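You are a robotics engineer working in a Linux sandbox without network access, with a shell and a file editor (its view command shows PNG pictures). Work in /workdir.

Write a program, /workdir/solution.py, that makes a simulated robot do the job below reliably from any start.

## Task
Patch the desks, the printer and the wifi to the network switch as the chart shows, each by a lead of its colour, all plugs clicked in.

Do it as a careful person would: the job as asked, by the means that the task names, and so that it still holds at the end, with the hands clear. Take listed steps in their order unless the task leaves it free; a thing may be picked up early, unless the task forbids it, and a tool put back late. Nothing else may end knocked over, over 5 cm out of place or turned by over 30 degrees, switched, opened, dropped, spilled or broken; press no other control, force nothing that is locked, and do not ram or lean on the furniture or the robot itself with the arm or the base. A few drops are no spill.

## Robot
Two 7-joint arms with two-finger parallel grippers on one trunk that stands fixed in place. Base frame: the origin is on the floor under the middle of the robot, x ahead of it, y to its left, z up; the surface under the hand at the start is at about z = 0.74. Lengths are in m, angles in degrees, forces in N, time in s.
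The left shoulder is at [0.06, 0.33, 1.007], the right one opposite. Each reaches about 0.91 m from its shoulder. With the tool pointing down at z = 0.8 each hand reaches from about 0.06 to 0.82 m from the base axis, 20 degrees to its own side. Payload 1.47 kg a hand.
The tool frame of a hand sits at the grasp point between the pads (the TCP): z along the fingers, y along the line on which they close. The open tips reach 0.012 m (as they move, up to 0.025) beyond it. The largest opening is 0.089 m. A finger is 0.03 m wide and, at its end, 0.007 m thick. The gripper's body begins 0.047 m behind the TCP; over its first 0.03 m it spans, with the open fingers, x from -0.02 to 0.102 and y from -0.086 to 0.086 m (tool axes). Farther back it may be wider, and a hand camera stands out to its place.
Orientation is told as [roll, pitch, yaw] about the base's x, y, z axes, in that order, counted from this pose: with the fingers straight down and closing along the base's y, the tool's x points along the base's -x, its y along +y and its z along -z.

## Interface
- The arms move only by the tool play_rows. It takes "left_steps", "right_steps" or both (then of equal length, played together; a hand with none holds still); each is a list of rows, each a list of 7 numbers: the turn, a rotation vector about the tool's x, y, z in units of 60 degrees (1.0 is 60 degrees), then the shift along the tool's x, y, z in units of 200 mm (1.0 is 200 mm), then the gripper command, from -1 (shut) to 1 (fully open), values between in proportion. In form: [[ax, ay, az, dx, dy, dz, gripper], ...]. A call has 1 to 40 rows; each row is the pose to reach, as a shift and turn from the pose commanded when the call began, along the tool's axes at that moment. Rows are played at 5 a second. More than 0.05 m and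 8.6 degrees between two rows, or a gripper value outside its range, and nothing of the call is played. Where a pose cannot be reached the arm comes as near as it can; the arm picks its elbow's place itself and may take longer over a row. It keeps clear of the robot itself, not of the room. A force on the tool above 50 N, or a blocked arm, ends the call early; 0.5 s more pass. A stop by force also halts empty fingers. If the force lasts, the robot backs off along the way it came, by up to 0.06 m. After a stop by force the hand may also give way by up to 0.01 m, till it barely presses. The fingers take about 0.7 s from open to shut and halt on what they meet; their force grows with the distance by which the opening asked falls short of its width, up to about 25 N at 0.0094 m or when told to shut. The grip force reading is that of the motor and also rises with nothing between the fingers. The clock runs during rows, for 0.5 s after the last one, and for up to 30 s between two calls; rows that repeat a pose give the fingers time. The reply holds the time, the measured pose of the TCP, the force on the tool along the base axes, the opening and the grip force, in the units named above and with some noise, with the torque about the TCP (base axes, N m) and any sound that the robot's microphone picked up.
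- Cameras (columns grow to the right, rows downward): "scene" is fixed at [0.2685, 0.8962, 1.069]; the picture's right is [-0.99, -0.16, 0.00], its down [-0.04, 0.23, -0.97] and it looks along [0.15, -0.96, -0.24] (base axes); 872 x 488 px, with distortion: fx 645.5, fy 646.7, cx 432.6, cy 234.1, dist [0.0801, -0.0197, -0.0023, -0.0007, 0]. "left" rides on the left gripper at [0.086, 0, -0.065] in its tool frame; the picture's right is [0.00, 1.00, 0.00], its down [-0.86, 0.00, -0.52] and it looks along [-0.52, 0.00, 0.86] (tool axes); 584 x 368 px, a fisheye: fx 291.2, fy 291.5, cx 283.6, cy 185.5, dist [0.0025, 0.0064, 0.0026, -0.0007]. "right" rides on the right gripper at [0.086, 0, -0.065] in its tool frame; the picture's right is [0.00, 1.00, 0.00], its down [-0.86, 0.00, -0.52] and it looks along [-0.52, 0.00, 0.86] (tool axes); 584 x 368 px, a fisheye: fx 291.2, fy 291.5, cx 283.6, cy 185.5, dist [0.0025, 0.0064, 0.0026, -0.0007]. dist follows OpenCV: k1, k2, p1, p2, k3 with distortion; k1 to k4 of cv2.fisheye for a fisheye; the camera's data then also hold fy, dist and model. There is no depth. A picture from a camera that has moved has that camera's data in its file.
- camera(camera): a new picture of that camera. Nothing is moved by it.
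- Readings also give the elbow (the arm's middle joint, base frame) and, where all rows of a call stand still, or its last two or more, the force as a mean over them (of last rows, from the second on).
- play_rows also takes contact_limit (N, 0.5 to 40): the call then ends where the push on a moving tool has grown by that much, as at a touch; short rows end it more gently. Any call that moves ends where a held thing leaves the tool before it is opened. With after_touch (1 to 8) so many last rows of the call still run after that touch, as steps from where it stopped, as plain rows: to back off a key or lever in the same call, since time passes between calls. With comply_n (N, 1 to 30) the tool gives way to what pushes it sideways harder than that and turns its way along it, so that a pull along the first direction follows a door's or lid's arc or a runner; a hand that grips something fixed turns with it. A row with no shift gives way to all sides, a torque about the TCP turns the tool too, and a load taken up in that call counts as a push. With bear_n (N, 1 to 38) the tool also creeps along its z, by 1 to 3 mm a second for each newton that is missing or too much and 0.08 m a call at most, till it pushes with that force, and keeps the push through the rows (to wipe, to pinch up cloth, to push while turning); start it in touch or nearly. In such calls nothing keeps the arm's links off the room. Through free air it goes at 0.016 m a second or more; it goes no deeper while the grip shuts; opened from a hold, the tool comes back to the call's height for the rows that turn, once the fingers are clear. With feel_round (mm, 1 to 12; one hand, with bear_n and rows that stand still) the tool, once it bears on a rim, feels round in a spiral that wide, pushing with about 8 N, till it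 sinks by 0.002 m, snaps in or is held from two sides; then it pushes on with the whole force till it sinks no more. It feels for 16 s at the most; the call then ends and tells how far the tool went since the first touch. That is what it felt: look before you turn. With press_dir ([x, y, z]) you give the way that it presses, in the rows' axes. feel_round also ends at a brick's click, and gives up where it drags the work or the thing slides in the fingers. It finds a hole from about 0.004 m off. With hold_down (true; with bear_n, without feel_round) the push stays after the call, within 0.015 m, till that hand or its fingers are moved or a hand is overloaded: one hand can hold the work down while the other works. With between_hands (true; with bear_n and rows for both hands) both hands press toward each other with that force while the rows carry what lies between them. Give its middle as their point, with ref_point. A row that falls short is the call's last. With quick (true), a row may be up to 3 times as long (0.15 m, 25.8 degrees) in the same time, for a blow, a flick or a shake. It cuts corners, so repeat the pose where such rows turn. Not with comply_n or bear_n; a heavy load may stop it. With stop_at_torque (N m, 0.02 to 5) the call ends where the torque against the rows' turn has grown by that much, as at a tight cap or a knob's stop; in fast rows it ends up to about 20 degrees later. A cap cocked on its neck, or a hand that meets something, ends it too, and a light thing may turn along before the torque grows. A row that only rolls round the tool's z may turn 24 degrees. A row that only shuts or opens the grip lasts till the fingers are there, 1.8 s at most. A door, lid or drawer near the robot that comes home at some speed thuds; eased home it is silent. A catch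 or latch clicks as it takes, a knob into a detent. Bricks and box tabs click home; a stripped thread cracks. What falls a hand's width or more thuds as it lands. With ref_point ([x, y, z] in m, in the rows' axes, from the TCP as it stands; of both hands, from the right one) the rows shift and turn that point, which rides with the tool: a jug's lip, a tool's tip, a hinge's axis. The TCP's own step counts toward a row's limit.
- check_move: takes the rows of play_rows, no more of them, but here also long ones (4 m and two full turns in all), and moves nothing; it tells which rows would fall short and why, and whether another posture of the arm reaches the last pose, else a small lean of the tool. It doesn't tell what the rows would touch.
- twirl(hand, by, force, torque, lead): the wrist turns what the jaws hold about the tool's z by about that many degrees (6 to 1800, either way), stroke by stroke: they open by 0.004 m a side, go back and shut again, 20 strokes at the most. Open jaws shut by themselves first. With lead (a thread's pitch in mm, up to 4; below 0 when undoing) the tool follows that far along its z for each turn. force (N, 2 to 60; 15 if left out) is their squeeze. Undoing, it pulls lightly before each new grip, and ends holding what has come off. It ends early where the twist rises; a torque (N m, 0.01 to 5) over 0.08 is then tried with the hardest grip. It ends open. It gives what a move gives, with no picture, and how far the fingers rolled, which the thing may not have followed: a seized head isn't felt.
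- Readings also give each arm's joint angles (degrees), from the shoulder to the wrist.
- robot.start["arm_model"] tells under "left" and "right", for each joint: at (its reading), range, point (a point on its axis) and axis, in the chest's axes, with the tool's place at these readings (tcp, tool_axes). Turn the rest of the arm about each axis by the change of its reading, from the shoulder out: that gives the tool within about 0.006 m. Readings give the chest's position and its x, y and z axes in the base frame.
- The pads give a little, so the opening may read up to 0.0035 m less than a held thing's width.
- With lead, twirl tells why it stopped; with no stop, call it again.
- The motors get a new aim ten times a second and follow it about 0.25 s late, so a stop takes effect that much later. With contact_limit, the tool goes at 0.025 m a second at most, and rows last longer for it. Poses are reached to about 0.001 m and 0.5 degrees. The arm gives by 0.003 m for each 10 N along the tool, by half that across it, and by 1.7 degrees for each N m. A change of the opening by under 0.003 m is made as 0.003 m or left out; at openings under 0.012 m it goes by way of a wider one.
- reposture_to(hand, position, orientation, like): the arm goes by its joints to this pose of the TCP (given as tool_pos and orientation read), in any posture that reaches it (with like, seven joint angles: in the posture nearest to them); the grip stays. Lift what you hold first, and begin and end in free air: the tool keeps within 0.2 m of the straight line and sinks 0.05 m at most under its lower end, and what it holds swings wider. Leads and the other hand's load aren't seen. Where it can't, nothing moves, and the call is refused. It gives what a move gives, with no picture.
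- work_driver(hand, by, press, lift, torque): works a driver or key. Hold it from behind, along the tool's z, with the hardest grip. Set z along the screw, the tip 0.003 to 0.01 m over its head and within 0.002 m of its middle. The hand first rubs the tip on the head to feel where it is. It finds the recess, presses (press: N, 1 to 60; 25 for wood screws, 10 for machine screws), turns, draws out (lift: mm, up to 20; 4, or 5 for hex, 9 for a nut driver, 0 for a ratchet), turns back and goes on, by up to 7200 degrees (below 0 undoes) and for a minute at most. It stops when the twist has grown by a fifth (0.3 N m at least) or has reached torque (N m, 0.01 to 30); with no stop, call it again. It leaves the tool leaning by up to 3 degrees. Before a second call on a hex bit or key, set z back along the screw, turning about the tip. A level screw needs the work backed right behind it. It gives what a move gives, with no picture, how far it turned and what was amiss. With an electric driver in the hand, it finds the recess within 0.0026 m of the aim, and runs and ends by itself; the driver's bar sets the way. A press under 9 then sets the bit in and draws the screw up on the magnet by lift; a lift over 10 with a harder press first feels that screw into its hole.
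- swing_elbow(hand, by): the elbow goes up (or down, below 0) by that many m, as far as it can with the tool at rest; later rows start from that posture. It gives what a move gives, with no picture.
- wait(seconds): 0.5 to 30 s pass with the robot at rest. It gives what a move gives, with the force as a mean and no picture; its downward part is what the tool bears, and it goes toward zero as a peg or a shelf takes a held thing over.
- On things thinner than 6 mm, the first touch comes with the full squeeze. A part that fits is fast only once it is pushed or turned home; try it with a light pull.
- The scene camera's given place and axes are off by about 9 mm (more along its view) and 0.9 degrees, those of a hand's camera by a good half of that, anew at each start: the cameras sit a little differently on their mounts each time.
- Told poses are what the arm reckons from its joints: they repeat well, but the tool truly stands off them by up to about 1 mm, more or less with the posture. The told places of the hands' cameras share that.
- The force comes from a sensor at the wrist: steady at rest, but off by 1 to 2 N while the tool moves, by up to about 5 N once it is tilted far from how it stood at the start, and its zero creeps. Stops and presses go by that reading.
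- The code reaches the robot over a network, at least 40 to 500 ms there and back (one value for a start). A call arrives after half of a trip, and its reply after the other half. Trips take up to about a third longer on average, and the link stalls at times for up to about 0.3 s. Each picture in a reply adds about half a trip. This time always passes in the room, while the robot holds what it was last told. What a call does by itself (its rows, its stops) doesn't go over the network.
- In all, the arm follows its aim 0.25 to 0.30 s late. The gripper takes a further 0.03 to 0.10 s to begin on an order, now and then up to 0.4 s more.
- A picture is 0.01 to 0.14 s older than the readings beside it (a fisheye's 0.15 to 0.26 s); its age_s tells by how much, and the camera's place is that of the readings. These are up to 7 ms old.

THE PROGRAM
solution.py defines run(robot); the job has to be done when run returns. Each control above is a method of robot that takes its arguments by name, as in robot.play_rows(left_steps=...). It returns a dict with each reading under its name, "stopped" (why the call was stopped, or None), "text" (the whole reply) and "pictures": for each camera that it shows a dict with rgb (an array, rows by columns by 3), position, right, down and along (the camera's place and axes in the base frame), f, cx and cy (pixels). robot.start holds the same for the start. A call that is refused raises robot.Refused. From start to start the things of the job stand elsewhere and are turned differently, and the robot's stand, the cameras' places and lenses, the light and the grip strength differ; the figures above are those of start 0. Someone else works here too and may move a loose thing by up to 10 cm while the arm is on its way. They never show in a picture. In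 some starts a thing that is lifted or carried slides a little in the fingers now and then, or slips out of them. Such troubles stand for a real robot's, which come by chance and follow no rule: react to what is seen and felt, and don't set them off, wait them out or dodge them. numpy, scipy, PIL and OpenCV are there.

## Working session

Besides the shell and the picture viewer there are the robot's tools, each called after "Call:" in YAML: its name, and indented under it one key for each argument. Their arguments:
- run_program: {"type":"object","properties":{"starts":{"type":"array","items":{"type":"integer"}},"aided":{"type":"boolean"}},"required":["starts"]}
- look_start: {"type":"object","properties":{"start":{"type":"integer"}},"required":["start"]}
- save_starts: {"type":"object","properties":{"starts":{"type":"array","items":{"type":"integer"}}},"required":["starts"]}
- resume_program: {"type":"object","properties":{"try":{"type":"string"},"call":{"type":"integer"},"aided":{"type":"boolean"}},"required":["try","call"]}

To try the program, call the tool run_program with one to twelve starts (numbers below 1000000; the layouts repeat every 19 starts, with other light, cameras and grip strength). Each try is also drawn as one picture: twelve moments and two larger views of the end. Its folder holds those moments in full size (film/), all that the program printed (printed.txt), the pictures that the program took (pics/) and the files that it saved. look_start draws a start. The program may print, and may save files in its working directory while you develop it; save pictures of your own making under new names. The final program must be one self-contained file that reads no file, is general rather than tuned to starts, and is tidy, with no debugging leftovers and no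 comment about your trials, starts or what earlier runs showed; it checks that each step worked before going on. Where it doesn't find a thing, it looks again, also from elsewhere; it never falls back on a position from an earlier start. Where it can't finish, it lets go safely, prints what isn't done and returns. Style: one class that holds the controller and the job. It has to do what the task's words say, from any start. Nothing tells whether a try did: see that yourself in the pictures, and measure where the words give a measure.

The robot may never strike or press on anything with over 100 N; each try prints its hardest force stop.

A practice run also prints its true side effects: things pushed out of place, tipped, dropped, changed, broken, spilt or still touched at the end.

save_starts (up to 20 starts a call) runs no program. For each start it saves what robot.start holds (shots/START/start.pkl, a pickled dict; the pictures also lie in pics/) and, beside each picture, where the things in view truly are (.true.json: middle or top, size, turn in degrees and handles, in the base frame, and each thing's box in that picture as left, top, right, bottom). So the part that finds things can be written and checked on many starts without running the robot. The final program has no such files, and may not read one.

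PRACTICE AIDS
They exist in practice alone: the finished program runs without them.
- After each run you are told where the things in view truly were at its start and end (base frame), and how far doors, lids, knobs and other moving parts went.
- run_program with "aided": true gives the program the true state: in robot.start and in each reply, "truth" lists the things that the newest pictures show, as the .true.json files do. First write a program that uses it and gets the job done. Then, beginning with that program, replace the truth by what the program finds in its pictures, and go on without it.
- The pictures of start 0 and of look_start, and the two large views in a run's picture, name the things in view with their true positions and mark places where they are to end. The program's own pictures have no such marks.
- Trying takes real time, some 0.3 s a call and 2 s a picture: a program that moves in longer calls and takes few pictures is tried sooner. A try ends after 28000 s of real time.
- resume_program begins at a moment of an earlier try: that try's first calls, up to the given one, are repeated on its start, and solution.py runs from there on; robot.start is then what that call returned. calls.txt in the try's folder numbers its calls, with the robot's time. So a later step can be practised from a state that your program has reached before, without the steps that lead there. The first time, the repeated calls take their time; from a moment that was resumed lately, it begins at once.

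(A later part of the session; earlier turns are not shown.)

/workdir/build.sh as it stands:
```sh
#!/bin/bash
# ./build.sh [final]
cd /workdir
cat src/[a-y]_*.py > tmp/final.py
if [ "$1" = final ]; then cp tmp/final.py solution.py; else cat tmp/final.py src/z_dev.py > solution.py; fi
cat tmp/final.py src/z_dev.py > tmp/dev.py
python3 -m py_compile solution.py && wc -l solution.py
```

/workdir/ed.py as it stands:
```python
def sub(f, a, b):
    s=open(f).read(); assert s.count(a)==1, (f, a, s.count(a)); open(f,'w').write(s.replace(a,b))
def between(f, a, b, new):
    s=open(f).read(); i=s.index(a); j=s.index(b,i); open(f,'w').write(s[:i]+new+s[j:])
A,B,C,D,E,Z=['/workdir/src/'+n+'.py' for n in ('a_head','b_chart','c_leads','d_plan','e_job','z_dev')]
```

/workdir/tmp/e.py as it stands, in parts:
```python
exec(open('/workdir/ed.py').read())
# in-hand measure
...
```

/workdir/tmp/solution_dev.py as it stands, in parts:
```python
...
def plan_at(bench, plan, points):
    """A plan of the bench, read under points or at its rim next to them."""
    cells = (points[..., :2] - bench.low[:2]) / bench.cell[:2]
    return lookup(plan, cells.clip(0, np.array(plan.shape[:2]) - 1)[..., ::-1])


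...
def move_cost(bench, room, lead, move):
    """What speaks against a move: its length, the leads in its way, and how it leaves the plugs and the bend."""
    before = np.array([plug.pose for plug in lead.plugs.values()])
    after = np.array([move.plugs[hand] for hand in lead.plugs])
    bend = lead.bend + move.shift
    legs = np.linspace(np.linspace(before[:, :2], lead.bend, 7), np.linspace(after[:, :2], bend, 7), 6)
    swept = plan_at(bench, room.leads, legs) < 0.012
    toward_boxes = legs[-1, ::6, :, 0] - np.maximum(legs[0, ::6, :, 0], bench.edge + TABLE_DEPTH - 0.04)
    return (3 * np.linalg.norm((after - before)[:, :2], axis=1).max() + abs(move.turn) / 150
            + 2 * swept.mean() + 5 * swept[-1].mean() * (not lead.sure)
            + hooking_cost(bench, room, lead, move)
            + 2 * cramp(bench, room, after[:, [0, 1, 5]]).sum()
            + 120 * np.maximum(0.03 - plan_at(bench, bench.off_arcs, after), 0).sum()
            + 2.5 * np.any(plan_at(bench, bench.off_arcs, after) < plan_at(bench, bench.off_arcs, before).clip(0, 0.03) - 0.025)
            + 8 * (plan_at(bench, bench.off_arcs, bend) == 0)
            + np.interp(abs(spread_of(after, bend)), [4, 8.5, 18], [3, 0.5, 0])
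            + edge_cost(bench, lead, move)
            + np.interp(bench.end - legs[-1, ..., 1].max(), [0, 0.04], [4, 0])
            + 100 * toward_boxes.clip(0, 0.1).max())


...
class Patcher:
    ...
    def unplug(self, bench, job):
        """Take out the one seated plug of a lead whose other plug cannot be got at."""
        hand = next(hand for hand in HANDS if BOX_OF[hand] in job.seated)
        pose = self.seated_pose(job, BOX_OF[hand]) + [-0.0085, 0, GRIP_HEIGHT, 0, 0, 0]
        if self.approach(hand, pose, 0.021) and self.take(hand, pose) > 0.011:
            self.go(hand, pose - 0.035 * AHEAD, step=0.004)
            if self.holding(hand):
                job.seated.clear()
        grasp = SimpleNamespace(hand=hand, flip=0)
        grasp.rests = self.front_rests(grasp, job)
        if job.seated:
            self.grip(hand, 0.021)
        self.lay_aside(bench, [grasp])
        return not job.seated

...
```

```bash
cd /workdir && python3 - <<'EOF'
exec(open('/workdir/ed.py').read())
sub(E, "grasp = SimpleNamespace(hand=hand, flip=0)\n", "grasp = SimpleNamespace(hand=hand, flip=0, pitch=0)\n")
sub(D, "            + 2.5 * np.any(plan_at(bench, bench.off_arcs, after) < plan_at(bench, bench.off_arcs, before).clip(0, 0.03) - 0.025)\n", "")
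EOF
./build.sh && cat mkres.py && cat src/z_dev.py | sed -n 1,200p; cat t59.py; cat t62.py; cat tmp/steps.txt
```

```text
2039 solution.py
# mkres.py run survey cap : prepare resume.txt for a run of the final build
exec(open('/workdir/fp.py').read())
r, k = sys.argv[1], int(sys.argv[2]); p, S = setup(r)
seat(p, p.map_from(views_of(p, S[k])))
calls = [l.split() for l in open(rdir(r) + '/calls.txt')]
cams = [c for c in calls if c[3] == 'camera']
first = int(cams[[q[0] for q in allpics(r)].index(S[k][0][0])][0])
n = first - 2; t = calls[n - 1][1]
d = f'/workdir/tmp/res_{r}_{k}'; os.makedirs(d, exist_ok=True)
pickle.dump(dict(state=dict(call=n, boxes=p.boxes, mounts=p.mounts, middle=p.middle, jobs=p.jobs)), open(d + '/step00.pkl', 'wb'))
open(d + '/out.txt', 'w').write(f'call {n} t={t} x\n'); open('/workdir/resume.txt', 'w').write(f'{d} {sys.argv[3]}')
print('call', n, t, [sorted(j.seated) for j in p.jobs])


# ================= development hooks (not in the final file)
import glob, sys, os, time, pickle, traceback
np.set_printoptions(precision=4, suppress=True, linewidth=200)
PAL = np.array([[255,120,40],[40,200,40],[0,220,255],[40,40,255]], np.float32)
def draw(bench, plugs=(), marks=(), k=2, title=''):
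    im = cv2.resize(np.clip(bench.plans @ PAL, 0, 255).astype(np.uint8), None, fx=k, fy=k, interpolation=cv2.INTER_LINEAR)
    px = lambda p: np.int32(((np.asarray(p)[..., :2] - bench.low[:2]) / bench.cell[:2] + 0.5)[..., ::-1] * k * 8)
    for p in plugs:
        if hasattr(p, 'cord'):
            for q in px(p.cord): cv2.circle(im, tuple(int(v) for v in q), 6, (255,255,255), -1, cv2.LINE_AA, 3)
        c = np.array([[-1,-1,0],[1,-1,0],[1.9,0,0],[1,1,0],[-1,1,0]]) * BODY / 2
        cv2.polylines(im, [px(p.pose[:3] + c @ plug_axes(p.pose * [1,1,1,0,1,1]).T)], True, (255,255,255), 1, cv2.LINE_AA, 3)
    for m in marks: cv2.polylines(im, [px(np.array([q[:2] for q in m]))], False, (255,0,255), 1, cv2.LINE_AA, 3)
    im = im[::-1, ::-1].copy()
    for p in plugs:
        if hasattr(p, 'score'):
            u = px(p.pose[:3]) // 8; cv2.putText(im, f'{p.score*100:.0f}', (int(im.shape[1]-u[0]-8), int(im.shape[0]-u[1]-26)), 0, 0.4, (200,200,200), 1)
    cv2.putText(im, title, (4, 16), 0, 0.55, (255,255,255), 1)
    return im
def short(v):
    if isinstance(v, SimpleNamespace):
        if hasattr(v, 'grid'): return 'B'
        return '{' + ' '.join(f'{k}={short(x)}' for k, x in vars(v).items() if k not in ('cord', 'job', 'plug', 'plugs', 'pickup', 'lift')) + '}'
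    if isinstance(v, np.ndarray): return '[' + ' '.join(f'{x:.4f}' if i < 3 else f'{x:.1f}' for i, x in enumerate(v.ravel())) + ']'
    if isinstance(v, (tuple, list)): return '(' + ', '.join(map(short, v)) + ')'
    if isinstance(v, (float, np.floating)): return f'{v:.4f}'
    return str(v)
class Spy:
    def __init__(s, robot): s.r = robot; s.start = robot.start; s.n = 0; s.t0 = time.time(); s.Refused = robot.Refused; s.pic = None
    def play_rows(s, **kw):
        s.n += 1; L = s.r.play_rows(**kw)
        ex = [l[:150] for l in L['text'].split('\n') if not l.startswith(('left_','right_','chest','clock','left joints','right joints','truth','stops so far'))]
        hs = [h for h in HANDS if h + '_steps' in kw]
        ex = [l for l in ex if not l.startswith('hardest')]
        for h in hs:
            print(f"      #{s.n} t={L['clock']} {h[0]} n={len(kw[h+'_steps'])} cl={kw.get('contact_limit')} p={L[h+'_tool_pos']} o={L[h+'_orientation']} F={L[h+'_ft_force']} w={L[h+'_opening']} J={[round(a) for a in L[h+'_joint angles']]} ez={L[h+'_elbow'][2]:.2f}", *(ex if h == hs[-1] else []))
        return L
    def reposture_to(s, **kw):
        s.n += 1
        try: L = s.r.reposture_to(**kw)
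        except s.Refused as e: print('      REFUSED', kw, e); raise
        h = kw['hand']; print(f"      #{s.n} t={L['clock']} reposture {h} J={[round(a) for a in L[h+'_joint angles']]} p={L[h+'_tool_pos']}", L['stopped']); return L
    def swing_elbow(s, **kw):
        s.n += 1; L = s.r.swing_elbow(**kw); print(f"      #{s.n} t={L['clock']} ELBOW J={[round(a) for a in L['right_joint angles']]} e={L['right_elbow']}", L['stopped']); return L
    def camera(s, **kw):
        s.n += 1; L = s.r.camera(**kw); s.pic = L['pictures'][kw['camera']]; s.truth = L.get('truth'); return L
DROPS = os.getcwd().split('start')[-1].isdigit() and 1900 <= int(os.getcwd().split('start')[-1]) < 3800
class Dev(Patcher):
    patches = 0; stage = None; cap = 20 if DROPS else 44
    def drop(s, hand):
        print('  DROP', hand, 'left the tool'); s.grip(hand, 0.04); s.go(hand, s.pose[hand] + [0, 0, 0.01, 0, 0, 0]); s.grip(hand, 0.0)
    def present(s, grasps, job):
        s.patches += 1; s.kind = (s.patches // 2 + int(os.getcwd().split('start')[-1])) % 4 if DROPS and s.patches % 2 and len(grasps) == 2 else None
        s.stage = 0; s.victim = grasps[-1].hand
        try: return super().present(grasps, job)
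        finally: s.stage = None
    def carry(s, routes):
        r = super().carry(routes)
        if s.stage is not None:
            s.stage += 1
            if s.kind == s.stage - 1 < 3: s.drop(s.victim); return False
        return r
    patience = 6; step = -1; shots = []; plugs = []; marks = []; bench = None
    def look(s, hand):
        v = super().look(hand)
        s.shots.append(dict(n=s.robot.n, hand=hand, tool=s.measured(hand), opening=v.opening, png=cv2.imencode('.png', np.uint8(v.rgb))[1], pic={k: x for k, x in s.robot.pic.items() if k != 'rgb'}))
        return v
    def survey(s, attempt):
        s.flush(); s.step += 1; s.shots = []; s.plugs = []; s.marks = []; s.bench = None
        s.state = pickle.dumps(dict(call=s.robot.n, boxes=s.boxes, mounts=s.mounts, middle=s.middle, jobs=s.jobs, patience=s.patience, tried=s.tried, moves=s.moves, in_hand=s.in_hand, pose=s.pose, opening=s.opening))
        print(f"== step {s.step} call {s.robot.n} t={s.reply['clock']} real={time.time()-s.robot.t0:.0f} cpu={time.process_time():.0f} seated={sum(len(j.seated) for j in s.jobs)}")
        import ctypes, gc; gc.collect(); trim = ctypes.CDLL('libc.so.6').malloc_trim; trim(0)
        s.bench = super().survey(attempt); s.flush(); trim(0)
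        if s.step >= s.cap: raise KeyError('limit')
        print('  seated fill', [round(float(filled_at(s.bench, s.seated_pose(j, k)[:3] + lattice([-0.008, -0.004, 0.0], [-0.003, 0.003], [-0.002, 0.002])).mean()), 2) for j in s.jobs for k in j.seated])
        return s.bench
    def flush(s):
        if s.bench is not None:
            pickle.dump(dict(state=pickle.loads(s.state), shots=s.shots), open(f'step{s.step:02d}.pkl', 'wb'))
            cv2.imwrite(f'map{s.step:02d}.png', draw(s.bench, s.plugs, s.marks, title=f"{os.path.basename(os.getcwd())} step {s.step}"))
    def rank(s, bench, leads):
        r = super().rank(bench, leads); print('  under', *[f"{COLOURS[a.colour][0]}{a.bend[1]:.2f}/{COLOURS[b.colour][0]}:" + ','.join(f"{i}{'u' if u else 'o'}{j}" for i, j, u in c) + ' WOVEN' * bool(weave(c)) for a in leads for b, c in a.crossed if a.bend[1] > b.bend[1]]); s.plugs = [p for l in leads for p in l.plugs.values()]
        for l in r: print(f"  lead {COLOURS[l.colour]} cost={l.cost:.2f} pickup={l.pickup and round(l.pickup.cost, 2)} job={bool(l.job)} sure={l.sure}", *[f"{h[0]}:{short(p.pose)}/{getattr(p, 'score', 0):.2f}" for h, p in l.plugs.items()])
        return r
    def patch_lead(s, bench, lead, leads):
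        job = s.job_for(lead); print('  PATCH', COLOURS[lead.colour], job.ports, short(lead.pickup))
        s.marks += [[lead.pickup.grasps[0].pose, *lead.pickup.swing]] + [[p.pose, s.port(job, BOX_OF[h])] for h, p in lead.plugs.items()]; s.flush()
        return super().patch_lead(bench, lead, leads)
    def drag(s, plan):
        print('  DRAG', 'draw' if plan.move.part == 'bend' else ('SLIDE' if not plan.hold.core else 'unweave' if plan.move.undone > 0 else 'swing') + plan.move.part[0], COLOURS[int(plan_at(s.bench, s.bench.plans, plan.hold.pose).argmax())], short(SimpleNamespace(hold=plan.hold, route=plan.route, cost=plan.cost)), 'PRED', short(list(plan.move.plugs.values()))); s.marks += [plan.route] + [[q[:2] + 0.027 * direction(q[5])[:2], q[:2] - 0.03 * direction(q[5])[:2]] for q in plan.move.plugs.values()]; s.flush(); return super().drag(plan)
    def look_round(s, hand, pose):
        b = super().look_round(hand, pose); cv2.imwrite(f'mini{s.step:02d}.png', draw(b, title='mini')); return b
    def insert(s, grasp, job):
        if grasp.flip: s.inhand(grasp, 'pre')
        r = super().insert(grasp, job)
        if s.kind == 3 and grasp.hand != s.victim: s.drop(s.victim)
        print(f'  inhand a{grasp.ahead*1000:.1f} b{grasp.below*1000:.1f} p{grasp.pitch:.1f}'); s.flush(); return r
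    def push(s, grasp, job, aim):
        print('  > push', short(aim)); r = super().push(grasp, job, aim); print('  < push', short(r)); return r
    def inhand(s, grasp, tag):
        s.go(grasp.hand, s.pose[grasp.hand], hold=0); v = s.look(grasp.hand); s.shots[-1].update(tag=tag, grasp={k: x for k, x in vars(grasp).items() if k != 'plug'}, colour=grasp.plug.colour, truth=s.robot.truth); s.flush()
def _log(name, args=False):
    f = getattr(Dev, name)
    def g(s, *a, **k):
        if args: print(f'  > {name}', *map(short, a), short(a[1].plug) if name == 'pick' else '')
        r = f(s, *a, **k); print(f'  < {name}', short(r)); return r
    setattr(Dev, name, g)
for _n in ('pick', 'take', 'put_down', 'unplug', 'lay_aside', 'tip_over'): _log(_n, True)
for _n in ('find_boxes', 'find_jobs', 'find_partner', 'present', 'push_home', 'insert'): _log(_n)
def _na(s, b):
    a = Patcher.next_action(s, b); print('  < advance', bool(a)); return a
Dev.next_action = _na
Dev.advance = lambda s, b: (a := s.next_action(b)) and a()
_pp = pair_plugs
def pair_plugs(bench, plugs, complete):
    j = list(_pp(bench, plugs, complete))
    if plugs and not complete: print('  pairs', COLOURS[plugs[0].colour], complete, len(j), [round(float(getattr(p, 'score', 9)), 2) for p in plugs])
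    return j
def run(robot):
    real = sys.stdout; sys.stdout = open('out.txt', 'w', buffering=1); p = Dev(Spy(robot))
    try:
        if robot.start['clock'] > 1:
            for f in glob.glob(open('/workdir/resume.txt').read().split()[0] + '/step*.pkl'):
                st = pickle.load(open(f, 'rb'))['state']
                if f"call {st['call']} t=" in open(os.path.dirname(f) + '/out.txt').read() and abs(float(open(os.path.dirname(f) + '/out.txt').read().split(f"call {st['call']} t=")[1].split()[0]) - robot.start['clock']) < 15:
                    vars(p).update(st); print('RESUMED', f)
            p.cap = int(open('/workdir/resume.txt').read().split()[1]); p.patch(); p.park()
        else: p.run()
    except Exception: traceback.print_exc(file=sys.stdout)
    p.flush()
    m = f"END steps={p.step} seated={sum(len(j.seated) for j in p.jobs)} t={p.reply['clock']} real={time.time()-p.robot.t0:.0f} cpu={time.process_time():.0f}"
    print(m); print(m, file=real); sys.stdout = real
exec(open('/workdir/fp.py').read())
D=sum((pickle.load(open(f,'rb')) for f in sorted(glob.glob('tmp/ih_?.pkl'))),[])
want=[a.split(':') for a in sys.argv[1:]]
ims=[]
for w in want:
  for r,n,h,v,t,nc,ahead in D:
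    if r.endswith(w[0]) and n==int(w[1]):
        v.rgb=np.float32(v.rgb); g=SimpleNamespace(ahead=0.0085,below=0.0235,pitch=0); plug_in_hand(v,t,g)
        c=v.rgb[200:360,235:335,::-1]; c=np.uint8((255*(c/np.percentile(c,99.5))**0.6).clip(0,255))
        im=cv2.resize(c,None,fx=2.7,fy=2.7,interpolation=cv2.INTER_CUBIC); cv2.putText(im,f'{r[4:]} {n}{h[0]} p{g.pitch:.0f} c{nc}',(2,16),0,0.55,(0,255,255),1); ims.append(im)
tile(ims,6)
exec(open('/workdir/fp.py').read())
old={}; exec(open('/workdir/runs/039_start192/solution.py').read(),old)
D=sum((pickle.load(open(f,'rb')) for f in sorted(glob.glob('tmp/ih_?.pkl'))),[])
lo=0
for r,n,h,v,t,nc,ahead in D:
    v.rgb=np.float32(v.rgb)
    for a in (0.0085,0.0045):
        g=SimpleNamespace(ahead=a,below=0.0235,pitch=0); plug_in_hand(v,t,g)
        o=SimpleNamespace(ahead=a,below=0.0235,pitch=0); old['plug_in_hand'](v,t,o)
        if abs(g.pitch-o.pitch)>0.01 or g.pitch<-9: print(r,n,h,a,nc,round(o.pitch),round(g.pitch))
    v.rgb=None
032_146:0 032_146:11 032_146:15 032_148:10 032_148:15 032_135:13 032_144:12 032_140:14 032_165:6
```

```bash
cd /workdir && time python3 t62.py && python3 t59.py 172:738 && python3 mkres.py 039_202 6 4
```

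```text
039_202 424 right 0.0085 112 9 -28
039_202 424 right 0.0045 112 9 -28
039_202 1713 right 0.0085 34 3 -34
039_202 1713 right 0.0045 34 3 -34
039_202 2470 right 0.0085 40 0 -36
039_202 2470 right 0.0045 40 0 -36
039_202 2636 right 0.0085 32 5 -43
039_202 2636 right 0.0045 32 5 -43
039_203 603 right 0.0045 14 -3 -5
033_172 738 left 0.0045 29 -5 -26
033_183 898 right 0.0045 23 0 -1
call 487 859.1 [['panel', 'switch'], [], ['panel', 'switch'], [], ['panel', 'switch'], [], [], []]
real	0m1.826s
user	0m1.848s
sys	0m0.153s
```

View /workdir/tmp/a.png

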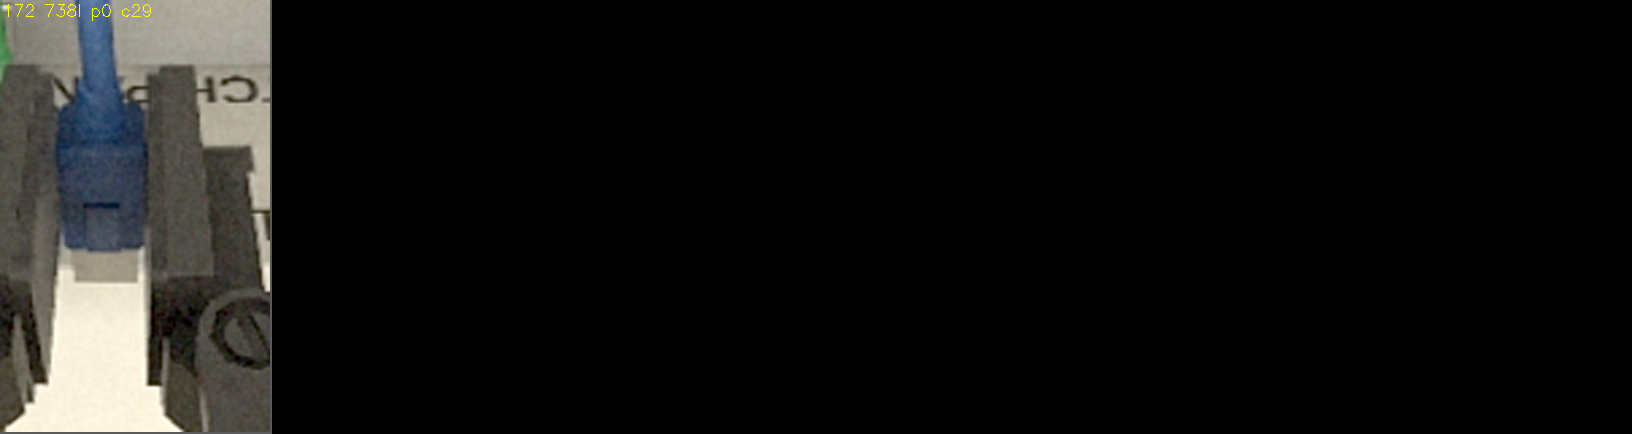

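Call:
resume_program:
  try: "039_start202"
  call: 487

```text
start 202: the program ran to its end; ended at 1284 s after 241 calls; force stops 0; side effects: net green lead5 is still touched; picture: runs/041_start202/film.png
truly, at the start (base frame, m): blue patch lead middle [0.334, 0.085, 0.743]; blue plug middle [0.457, 0.114, 0.746], turned -85.0 degrees; blue plug middle [0.46, 0.075, 0.746], turned -86.0 degrees; blue patch lead middle [0.366, -0.17, 0.744]; blue plug middle [0.49, -0.145, 0.746], turned -84.0 degrees; blue plug middle [0.493, -0.183, 0.746], turned -89.0 degrees; blue patch lead middle [0.454, 0.291, 0.746]; blue plug middle [0.546, 0.374, 0.746], turned -50.0 degrees; blue plug middle [0.571, 0.343, 0.746], turned -50.0 degrees; green patch lead middle [0.346, -0.072, 0.746]; green plug middle [0.466, -0.044, 0.75], turned 108.0 degrees; green plug middle [0.471, -0.073, 0.746], turned 88.0 degrees; green patch lead middle [0.337, 0.173, 0.743]; green plug middle [0.463, 0.194, 0.746], turned -89.0 degrees; green plug middle [0.463, 0.154, 0.746], turned -90.0 degrees; green patch lead middle [0.362, -0.231, 0.743]
truly, at the end (base frame, m): blue patch lead middle [0.45, 0.063, 0.762]; blue plug middle [0.537, 0.226, 0.779], turned -87.0 degrees; blue plug middle [0.538, -0.098, 0.78], turned -92.0 degrees; blue patch lead middle [0.451, 0.12, 0.759]; blue plug middle [0.538, 0.283, 0.78], turned -88.0 degrees; blue plug middle [0.538, -0.042, 0.779], turned -92.0 degrees; blue patch lead middle [0.454, 0.291, 0.746]; blue plug middle [0.546, 0.374, 0.746], turned -50.0 degrees; blue plug middle [0.571, 0.343, 0.746], turned -50.0 degrees; green patch lead middle [0.469, 0.009, 0.77]; green plug middle [0.538, 0.171, 0.78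], turned 92.0 degrees; green plug middle [0.537, -0.154, 0.779], turned 87.0 degrees; green patch lead middle [0.225, 0.105, 0.746]; green plug middle [0.35, 0.176, 0.746], turned -73.0 degrees; green plug middle [0.333, 0.053, 0.754], turned -74.0 degrees; green patch lead middle [0.425, 0.091, 0.764]
END steps=4 seated=10 t=1283.0 real=979 cpu=66
```

```bash
cd /workdir && grep -v '^      #' runs/041_start202/out.txt | cut -c1-330 | grep -v '^  lead\|^  under\|^  pairs' | head -90; python3 - <<'EOF'
import cv2,glob,numpy as np
f=sorted(glob.glob('/workdir/runs/041_start202/map*.png'))
ims=[cv2.imread(x) for x in f]
print(ims[0].shape)
ims=[cv2.resize(i,None,fx=0.5,fy=0.5,interpolation=cv2.INTER_AREA) for i in ims]
while len(ims)%3: ims.append(ims[0]*0)
cv2.imwrite('/workdir/tmp/a.png',np.vstack([np.hstack(ims[i:i+3]) for i in range(0,len(ims),3)]))
EOF
```

```text
RESUMED /workdir/tmp/res_039_202_6/step00.pkl
== step 0 call 0 t=859.1 real=0 cpu=1 seated=6
  seated fill [1.0, 1.0, 1.0, 1.0, 1.0, 1.0]
  < advance True
  PATCH green {'panel': 3, 'switch': 1} {grasps=({hand=right flip=0 pose=[0.3252 0.0454 0.7719 0.0 0.0 36.5] opening=0.0280 back=0.0085 pitch=0 cost=0.0658}, {hand=left flip=0 pose=[0.3385 0.1732 0.7696 0.0 0.0 18.4] opening=0.0280 back=0.0085 pitch=0 cost=0.0001}) swing=([0.3138 0.0493 0.8200 0.0 0.0 36.5], [0.3080 0.0346 0.820
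  > pick B {hand=right flip=0 pose=[0.3252 0.0454 0.7719 0.0 0.0 36.5] opening=0.0280 back=0.0085 pitch=0 cost=0.0658} {colour=1 pose=[0.3320 0.0504 0.7484 0.0 -13.8 36.5] score=0.4432}
  > take right [0.3213 0.0430 0.7698 0.0 -19.1 37.8] 
  < take 0.0184
  > take right [0.3213 0.0430 0.7668 0.0 -19.1 37.8] 
  < take 0.0000
  < pick False
  > lay_aside B () 
  < lay_aside None
== step 1 call 37 t=922.1 real=116 cpu=15 seated=6
  seated fill [1.0, 1.0, 1.0, 1.0, 1.0, 1.0]
  < advance True
  DRAG draw red {hold={hand=right pose=[0.3350 -0.0792 0.7635 0.0 0.0 -178.8] opening=0.0200 core=0.0080 index=6 cost=0.3713} route=([0.3350 -0.0792 0.7835 0.0 0.0 -178.8], [0.2462 -0.0815 0.7835 0.0 0.0 -182.2], [0.1574 -0.0838 0.7835 0.0 0.0 -185.6]) cost=2.1733} PRED ([0.3394 -0.0116 0.7458 0.0 -1.4 15.8], [0.3498 -0.0422 0.7
  > take right [0.3350 -0.0792 0.7635 0.0 0.0 -178.8] 
  < take 0.0043
  > put_down right 
  < put_down None
== step 2 call 69 t=990.8 real=268 cpu=32 seated=6
  seated fill [1.0, 1.0, 1.0, 1.0, 1.0, 1.0]
  < advance True
  PATCH red {'panel': 7, 'switch': 5} {grasps=({hand=left flip=0 pose=[0.3239 -0.0102 0.7693 0.0 0.0 14.0] opening=0.0280 back=0.0085 pitch=0 cost=0.0424}, {hand=right flip=0 pose=[0.3400 -0.0752 0.7695 0.0 0.0 5.8] opening=0.0280 back=0.0085 pitch=0 cost=0.6133}) swing=([0.3126 -0.0140 0.8200 0.0 0.0 14.0], [0.2913 0.0294 0.820
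  > pick B {hand=left flip=0 pose=[0.3239 -0.0102 0.7693 0.0 0.0 14.0] opening=0.0280 back=0.0085 pitch=0 cost=0.0424} {colour=3 pose=[0.3322 -0.0082 0.7458 0.0 -1.0 14.0] score=0.7773}
  > take left [0.3233 -0.0094 0.7695 0.0 0.0 15.1] 
  < take 0.0144
  < pick True
  < find_partner (B, {colour=3 pose=[0.3403 -0.0701 0.7468 0.0 -3.8 3.4] score=0.8879})
  > pick B {hand=right flip=0 pose=[0.3318 -0.0706 0.7703 0.0 0.0 3.4] opening=0.0280 back=0.0085 pitch=0 cost=0.6022} {colour=3 pose=[0.3403 -0.0701 0.7468 0.0 -3.8 3.4] score=0.8879}
  > take right [0.3309 -0.0698 0.7695 0.0 0.0 2.9] 
  < take 0.0144
  < pick True
  < present True
  > push [0.0000 0.0000 0.0005 0.0 0.0]
  < push inf
  < push_home True
  inhand a7.7 b24.8 p-1.2
  < insert True
  > push [0.0000 0.0000 0.0005 0.0 0.0]
  < push inf
  < push_home True
  inhand a7.4 b24.8 p-0.5
  < insert True
== step 3 call 144 t=1124.0 real=606 cpu=47 seated=8
  seated fill [1.0, 1.0, 1.0, 1.0, 1.0, 1.0, 1.0, 1.0]
  < advance True
  PATCH green {'panel': 3, 'switch': 1} {grasps=({hand=left flip=0 pose=[0.4752 -0.2345 0.7711 0.0 0.0 -11.9] opening=0.0280 back=0.0125 pitch=0 cost=0.1092}, {hand=right flip=0 pose=[0.4697 -0.2746 0.7703 0.0 0.0 -12.2] opening=0.0280 back=0.0085 pitch=0 cost=0.0025}) swing=([0.4633 -0.2334 0.8200 0.0 0.0 -11.9], [0.4613 -0.181
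  > pick B {hand=left flip=0 pose=[0.4752 -0.2345 0.7711 0.0 0.0 -11.9] opening=0.0280 back=0.0125 pitch=0 cost=0.1092} {colour=1 pose=[0.4875 -0.2370 0.7476 0.0 -4.7 -11.9] score=0.7380}
  > take left [0.4751 -0.2338 0.7695 0.0 0.0 -11.8] 
  < take 0.0144
  < pick True
  < find_partner (B, {colour=1 pose=[0.4763 -0.2739 0.7465 0.0 3.0 -18.0] score=0.8320})
  > pick B {hand=right flip=0 pose=[0.4682 -0.2713 0.7700 0.0 0.0 -18.0] opening=0.0280 back=0.0085 pitch=0 cost=0.0002} {colour=1 pose=[0.4763 -0.2739 0.7465 0.0 3.0 -18.0] score=0.8320}
  > take right [0.4679 -0.2709 0.7695 0.0 0.0 -18.4] 
  < take 0.0144
  < pick True
  < present True
  > push [0.0000 0.0000 0.0005 0.0 0.0]
  < push inf
  < push_home True
  inhand a12.0 b23.2 p-1.0
  < insert True
  > push [0.0000 0.0000 0.0005 0.0 0.0]
  < push 0.0050
  > push [0.0000 0.0000 0.0030 0.0 0.0]
  < push inf
  < push_home True
  inhand a8.6 b22.8 p-0.0
  < insert True
== step 4 call 224 t=1264.7 real=941 cpu=63 seated=10
Traceback (most recent call last):
  File "solution.py", line 2034, in run
    p.cap = int(open('/workdir/resume.txt').read().split()[1]); p.patch(); p.park()
                                                                ~~~~~~~^^
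  File "solution.py", line 1884, in patch
    action = self.next_action(self.survey(failures))
                              ~~~~~~~~~~~^^^^^^^^^^
  File "solution.py", line 1981, in survey
    if s.step >= s.cap: raise KeyError('limit')
                        ^^^^^^^^^^^^^^^^^^^^^^^
KeyError: 'limit'
END steps=4 seated=10 t=1283.0 real=979 cpu=66
(500, 900, 3)
```

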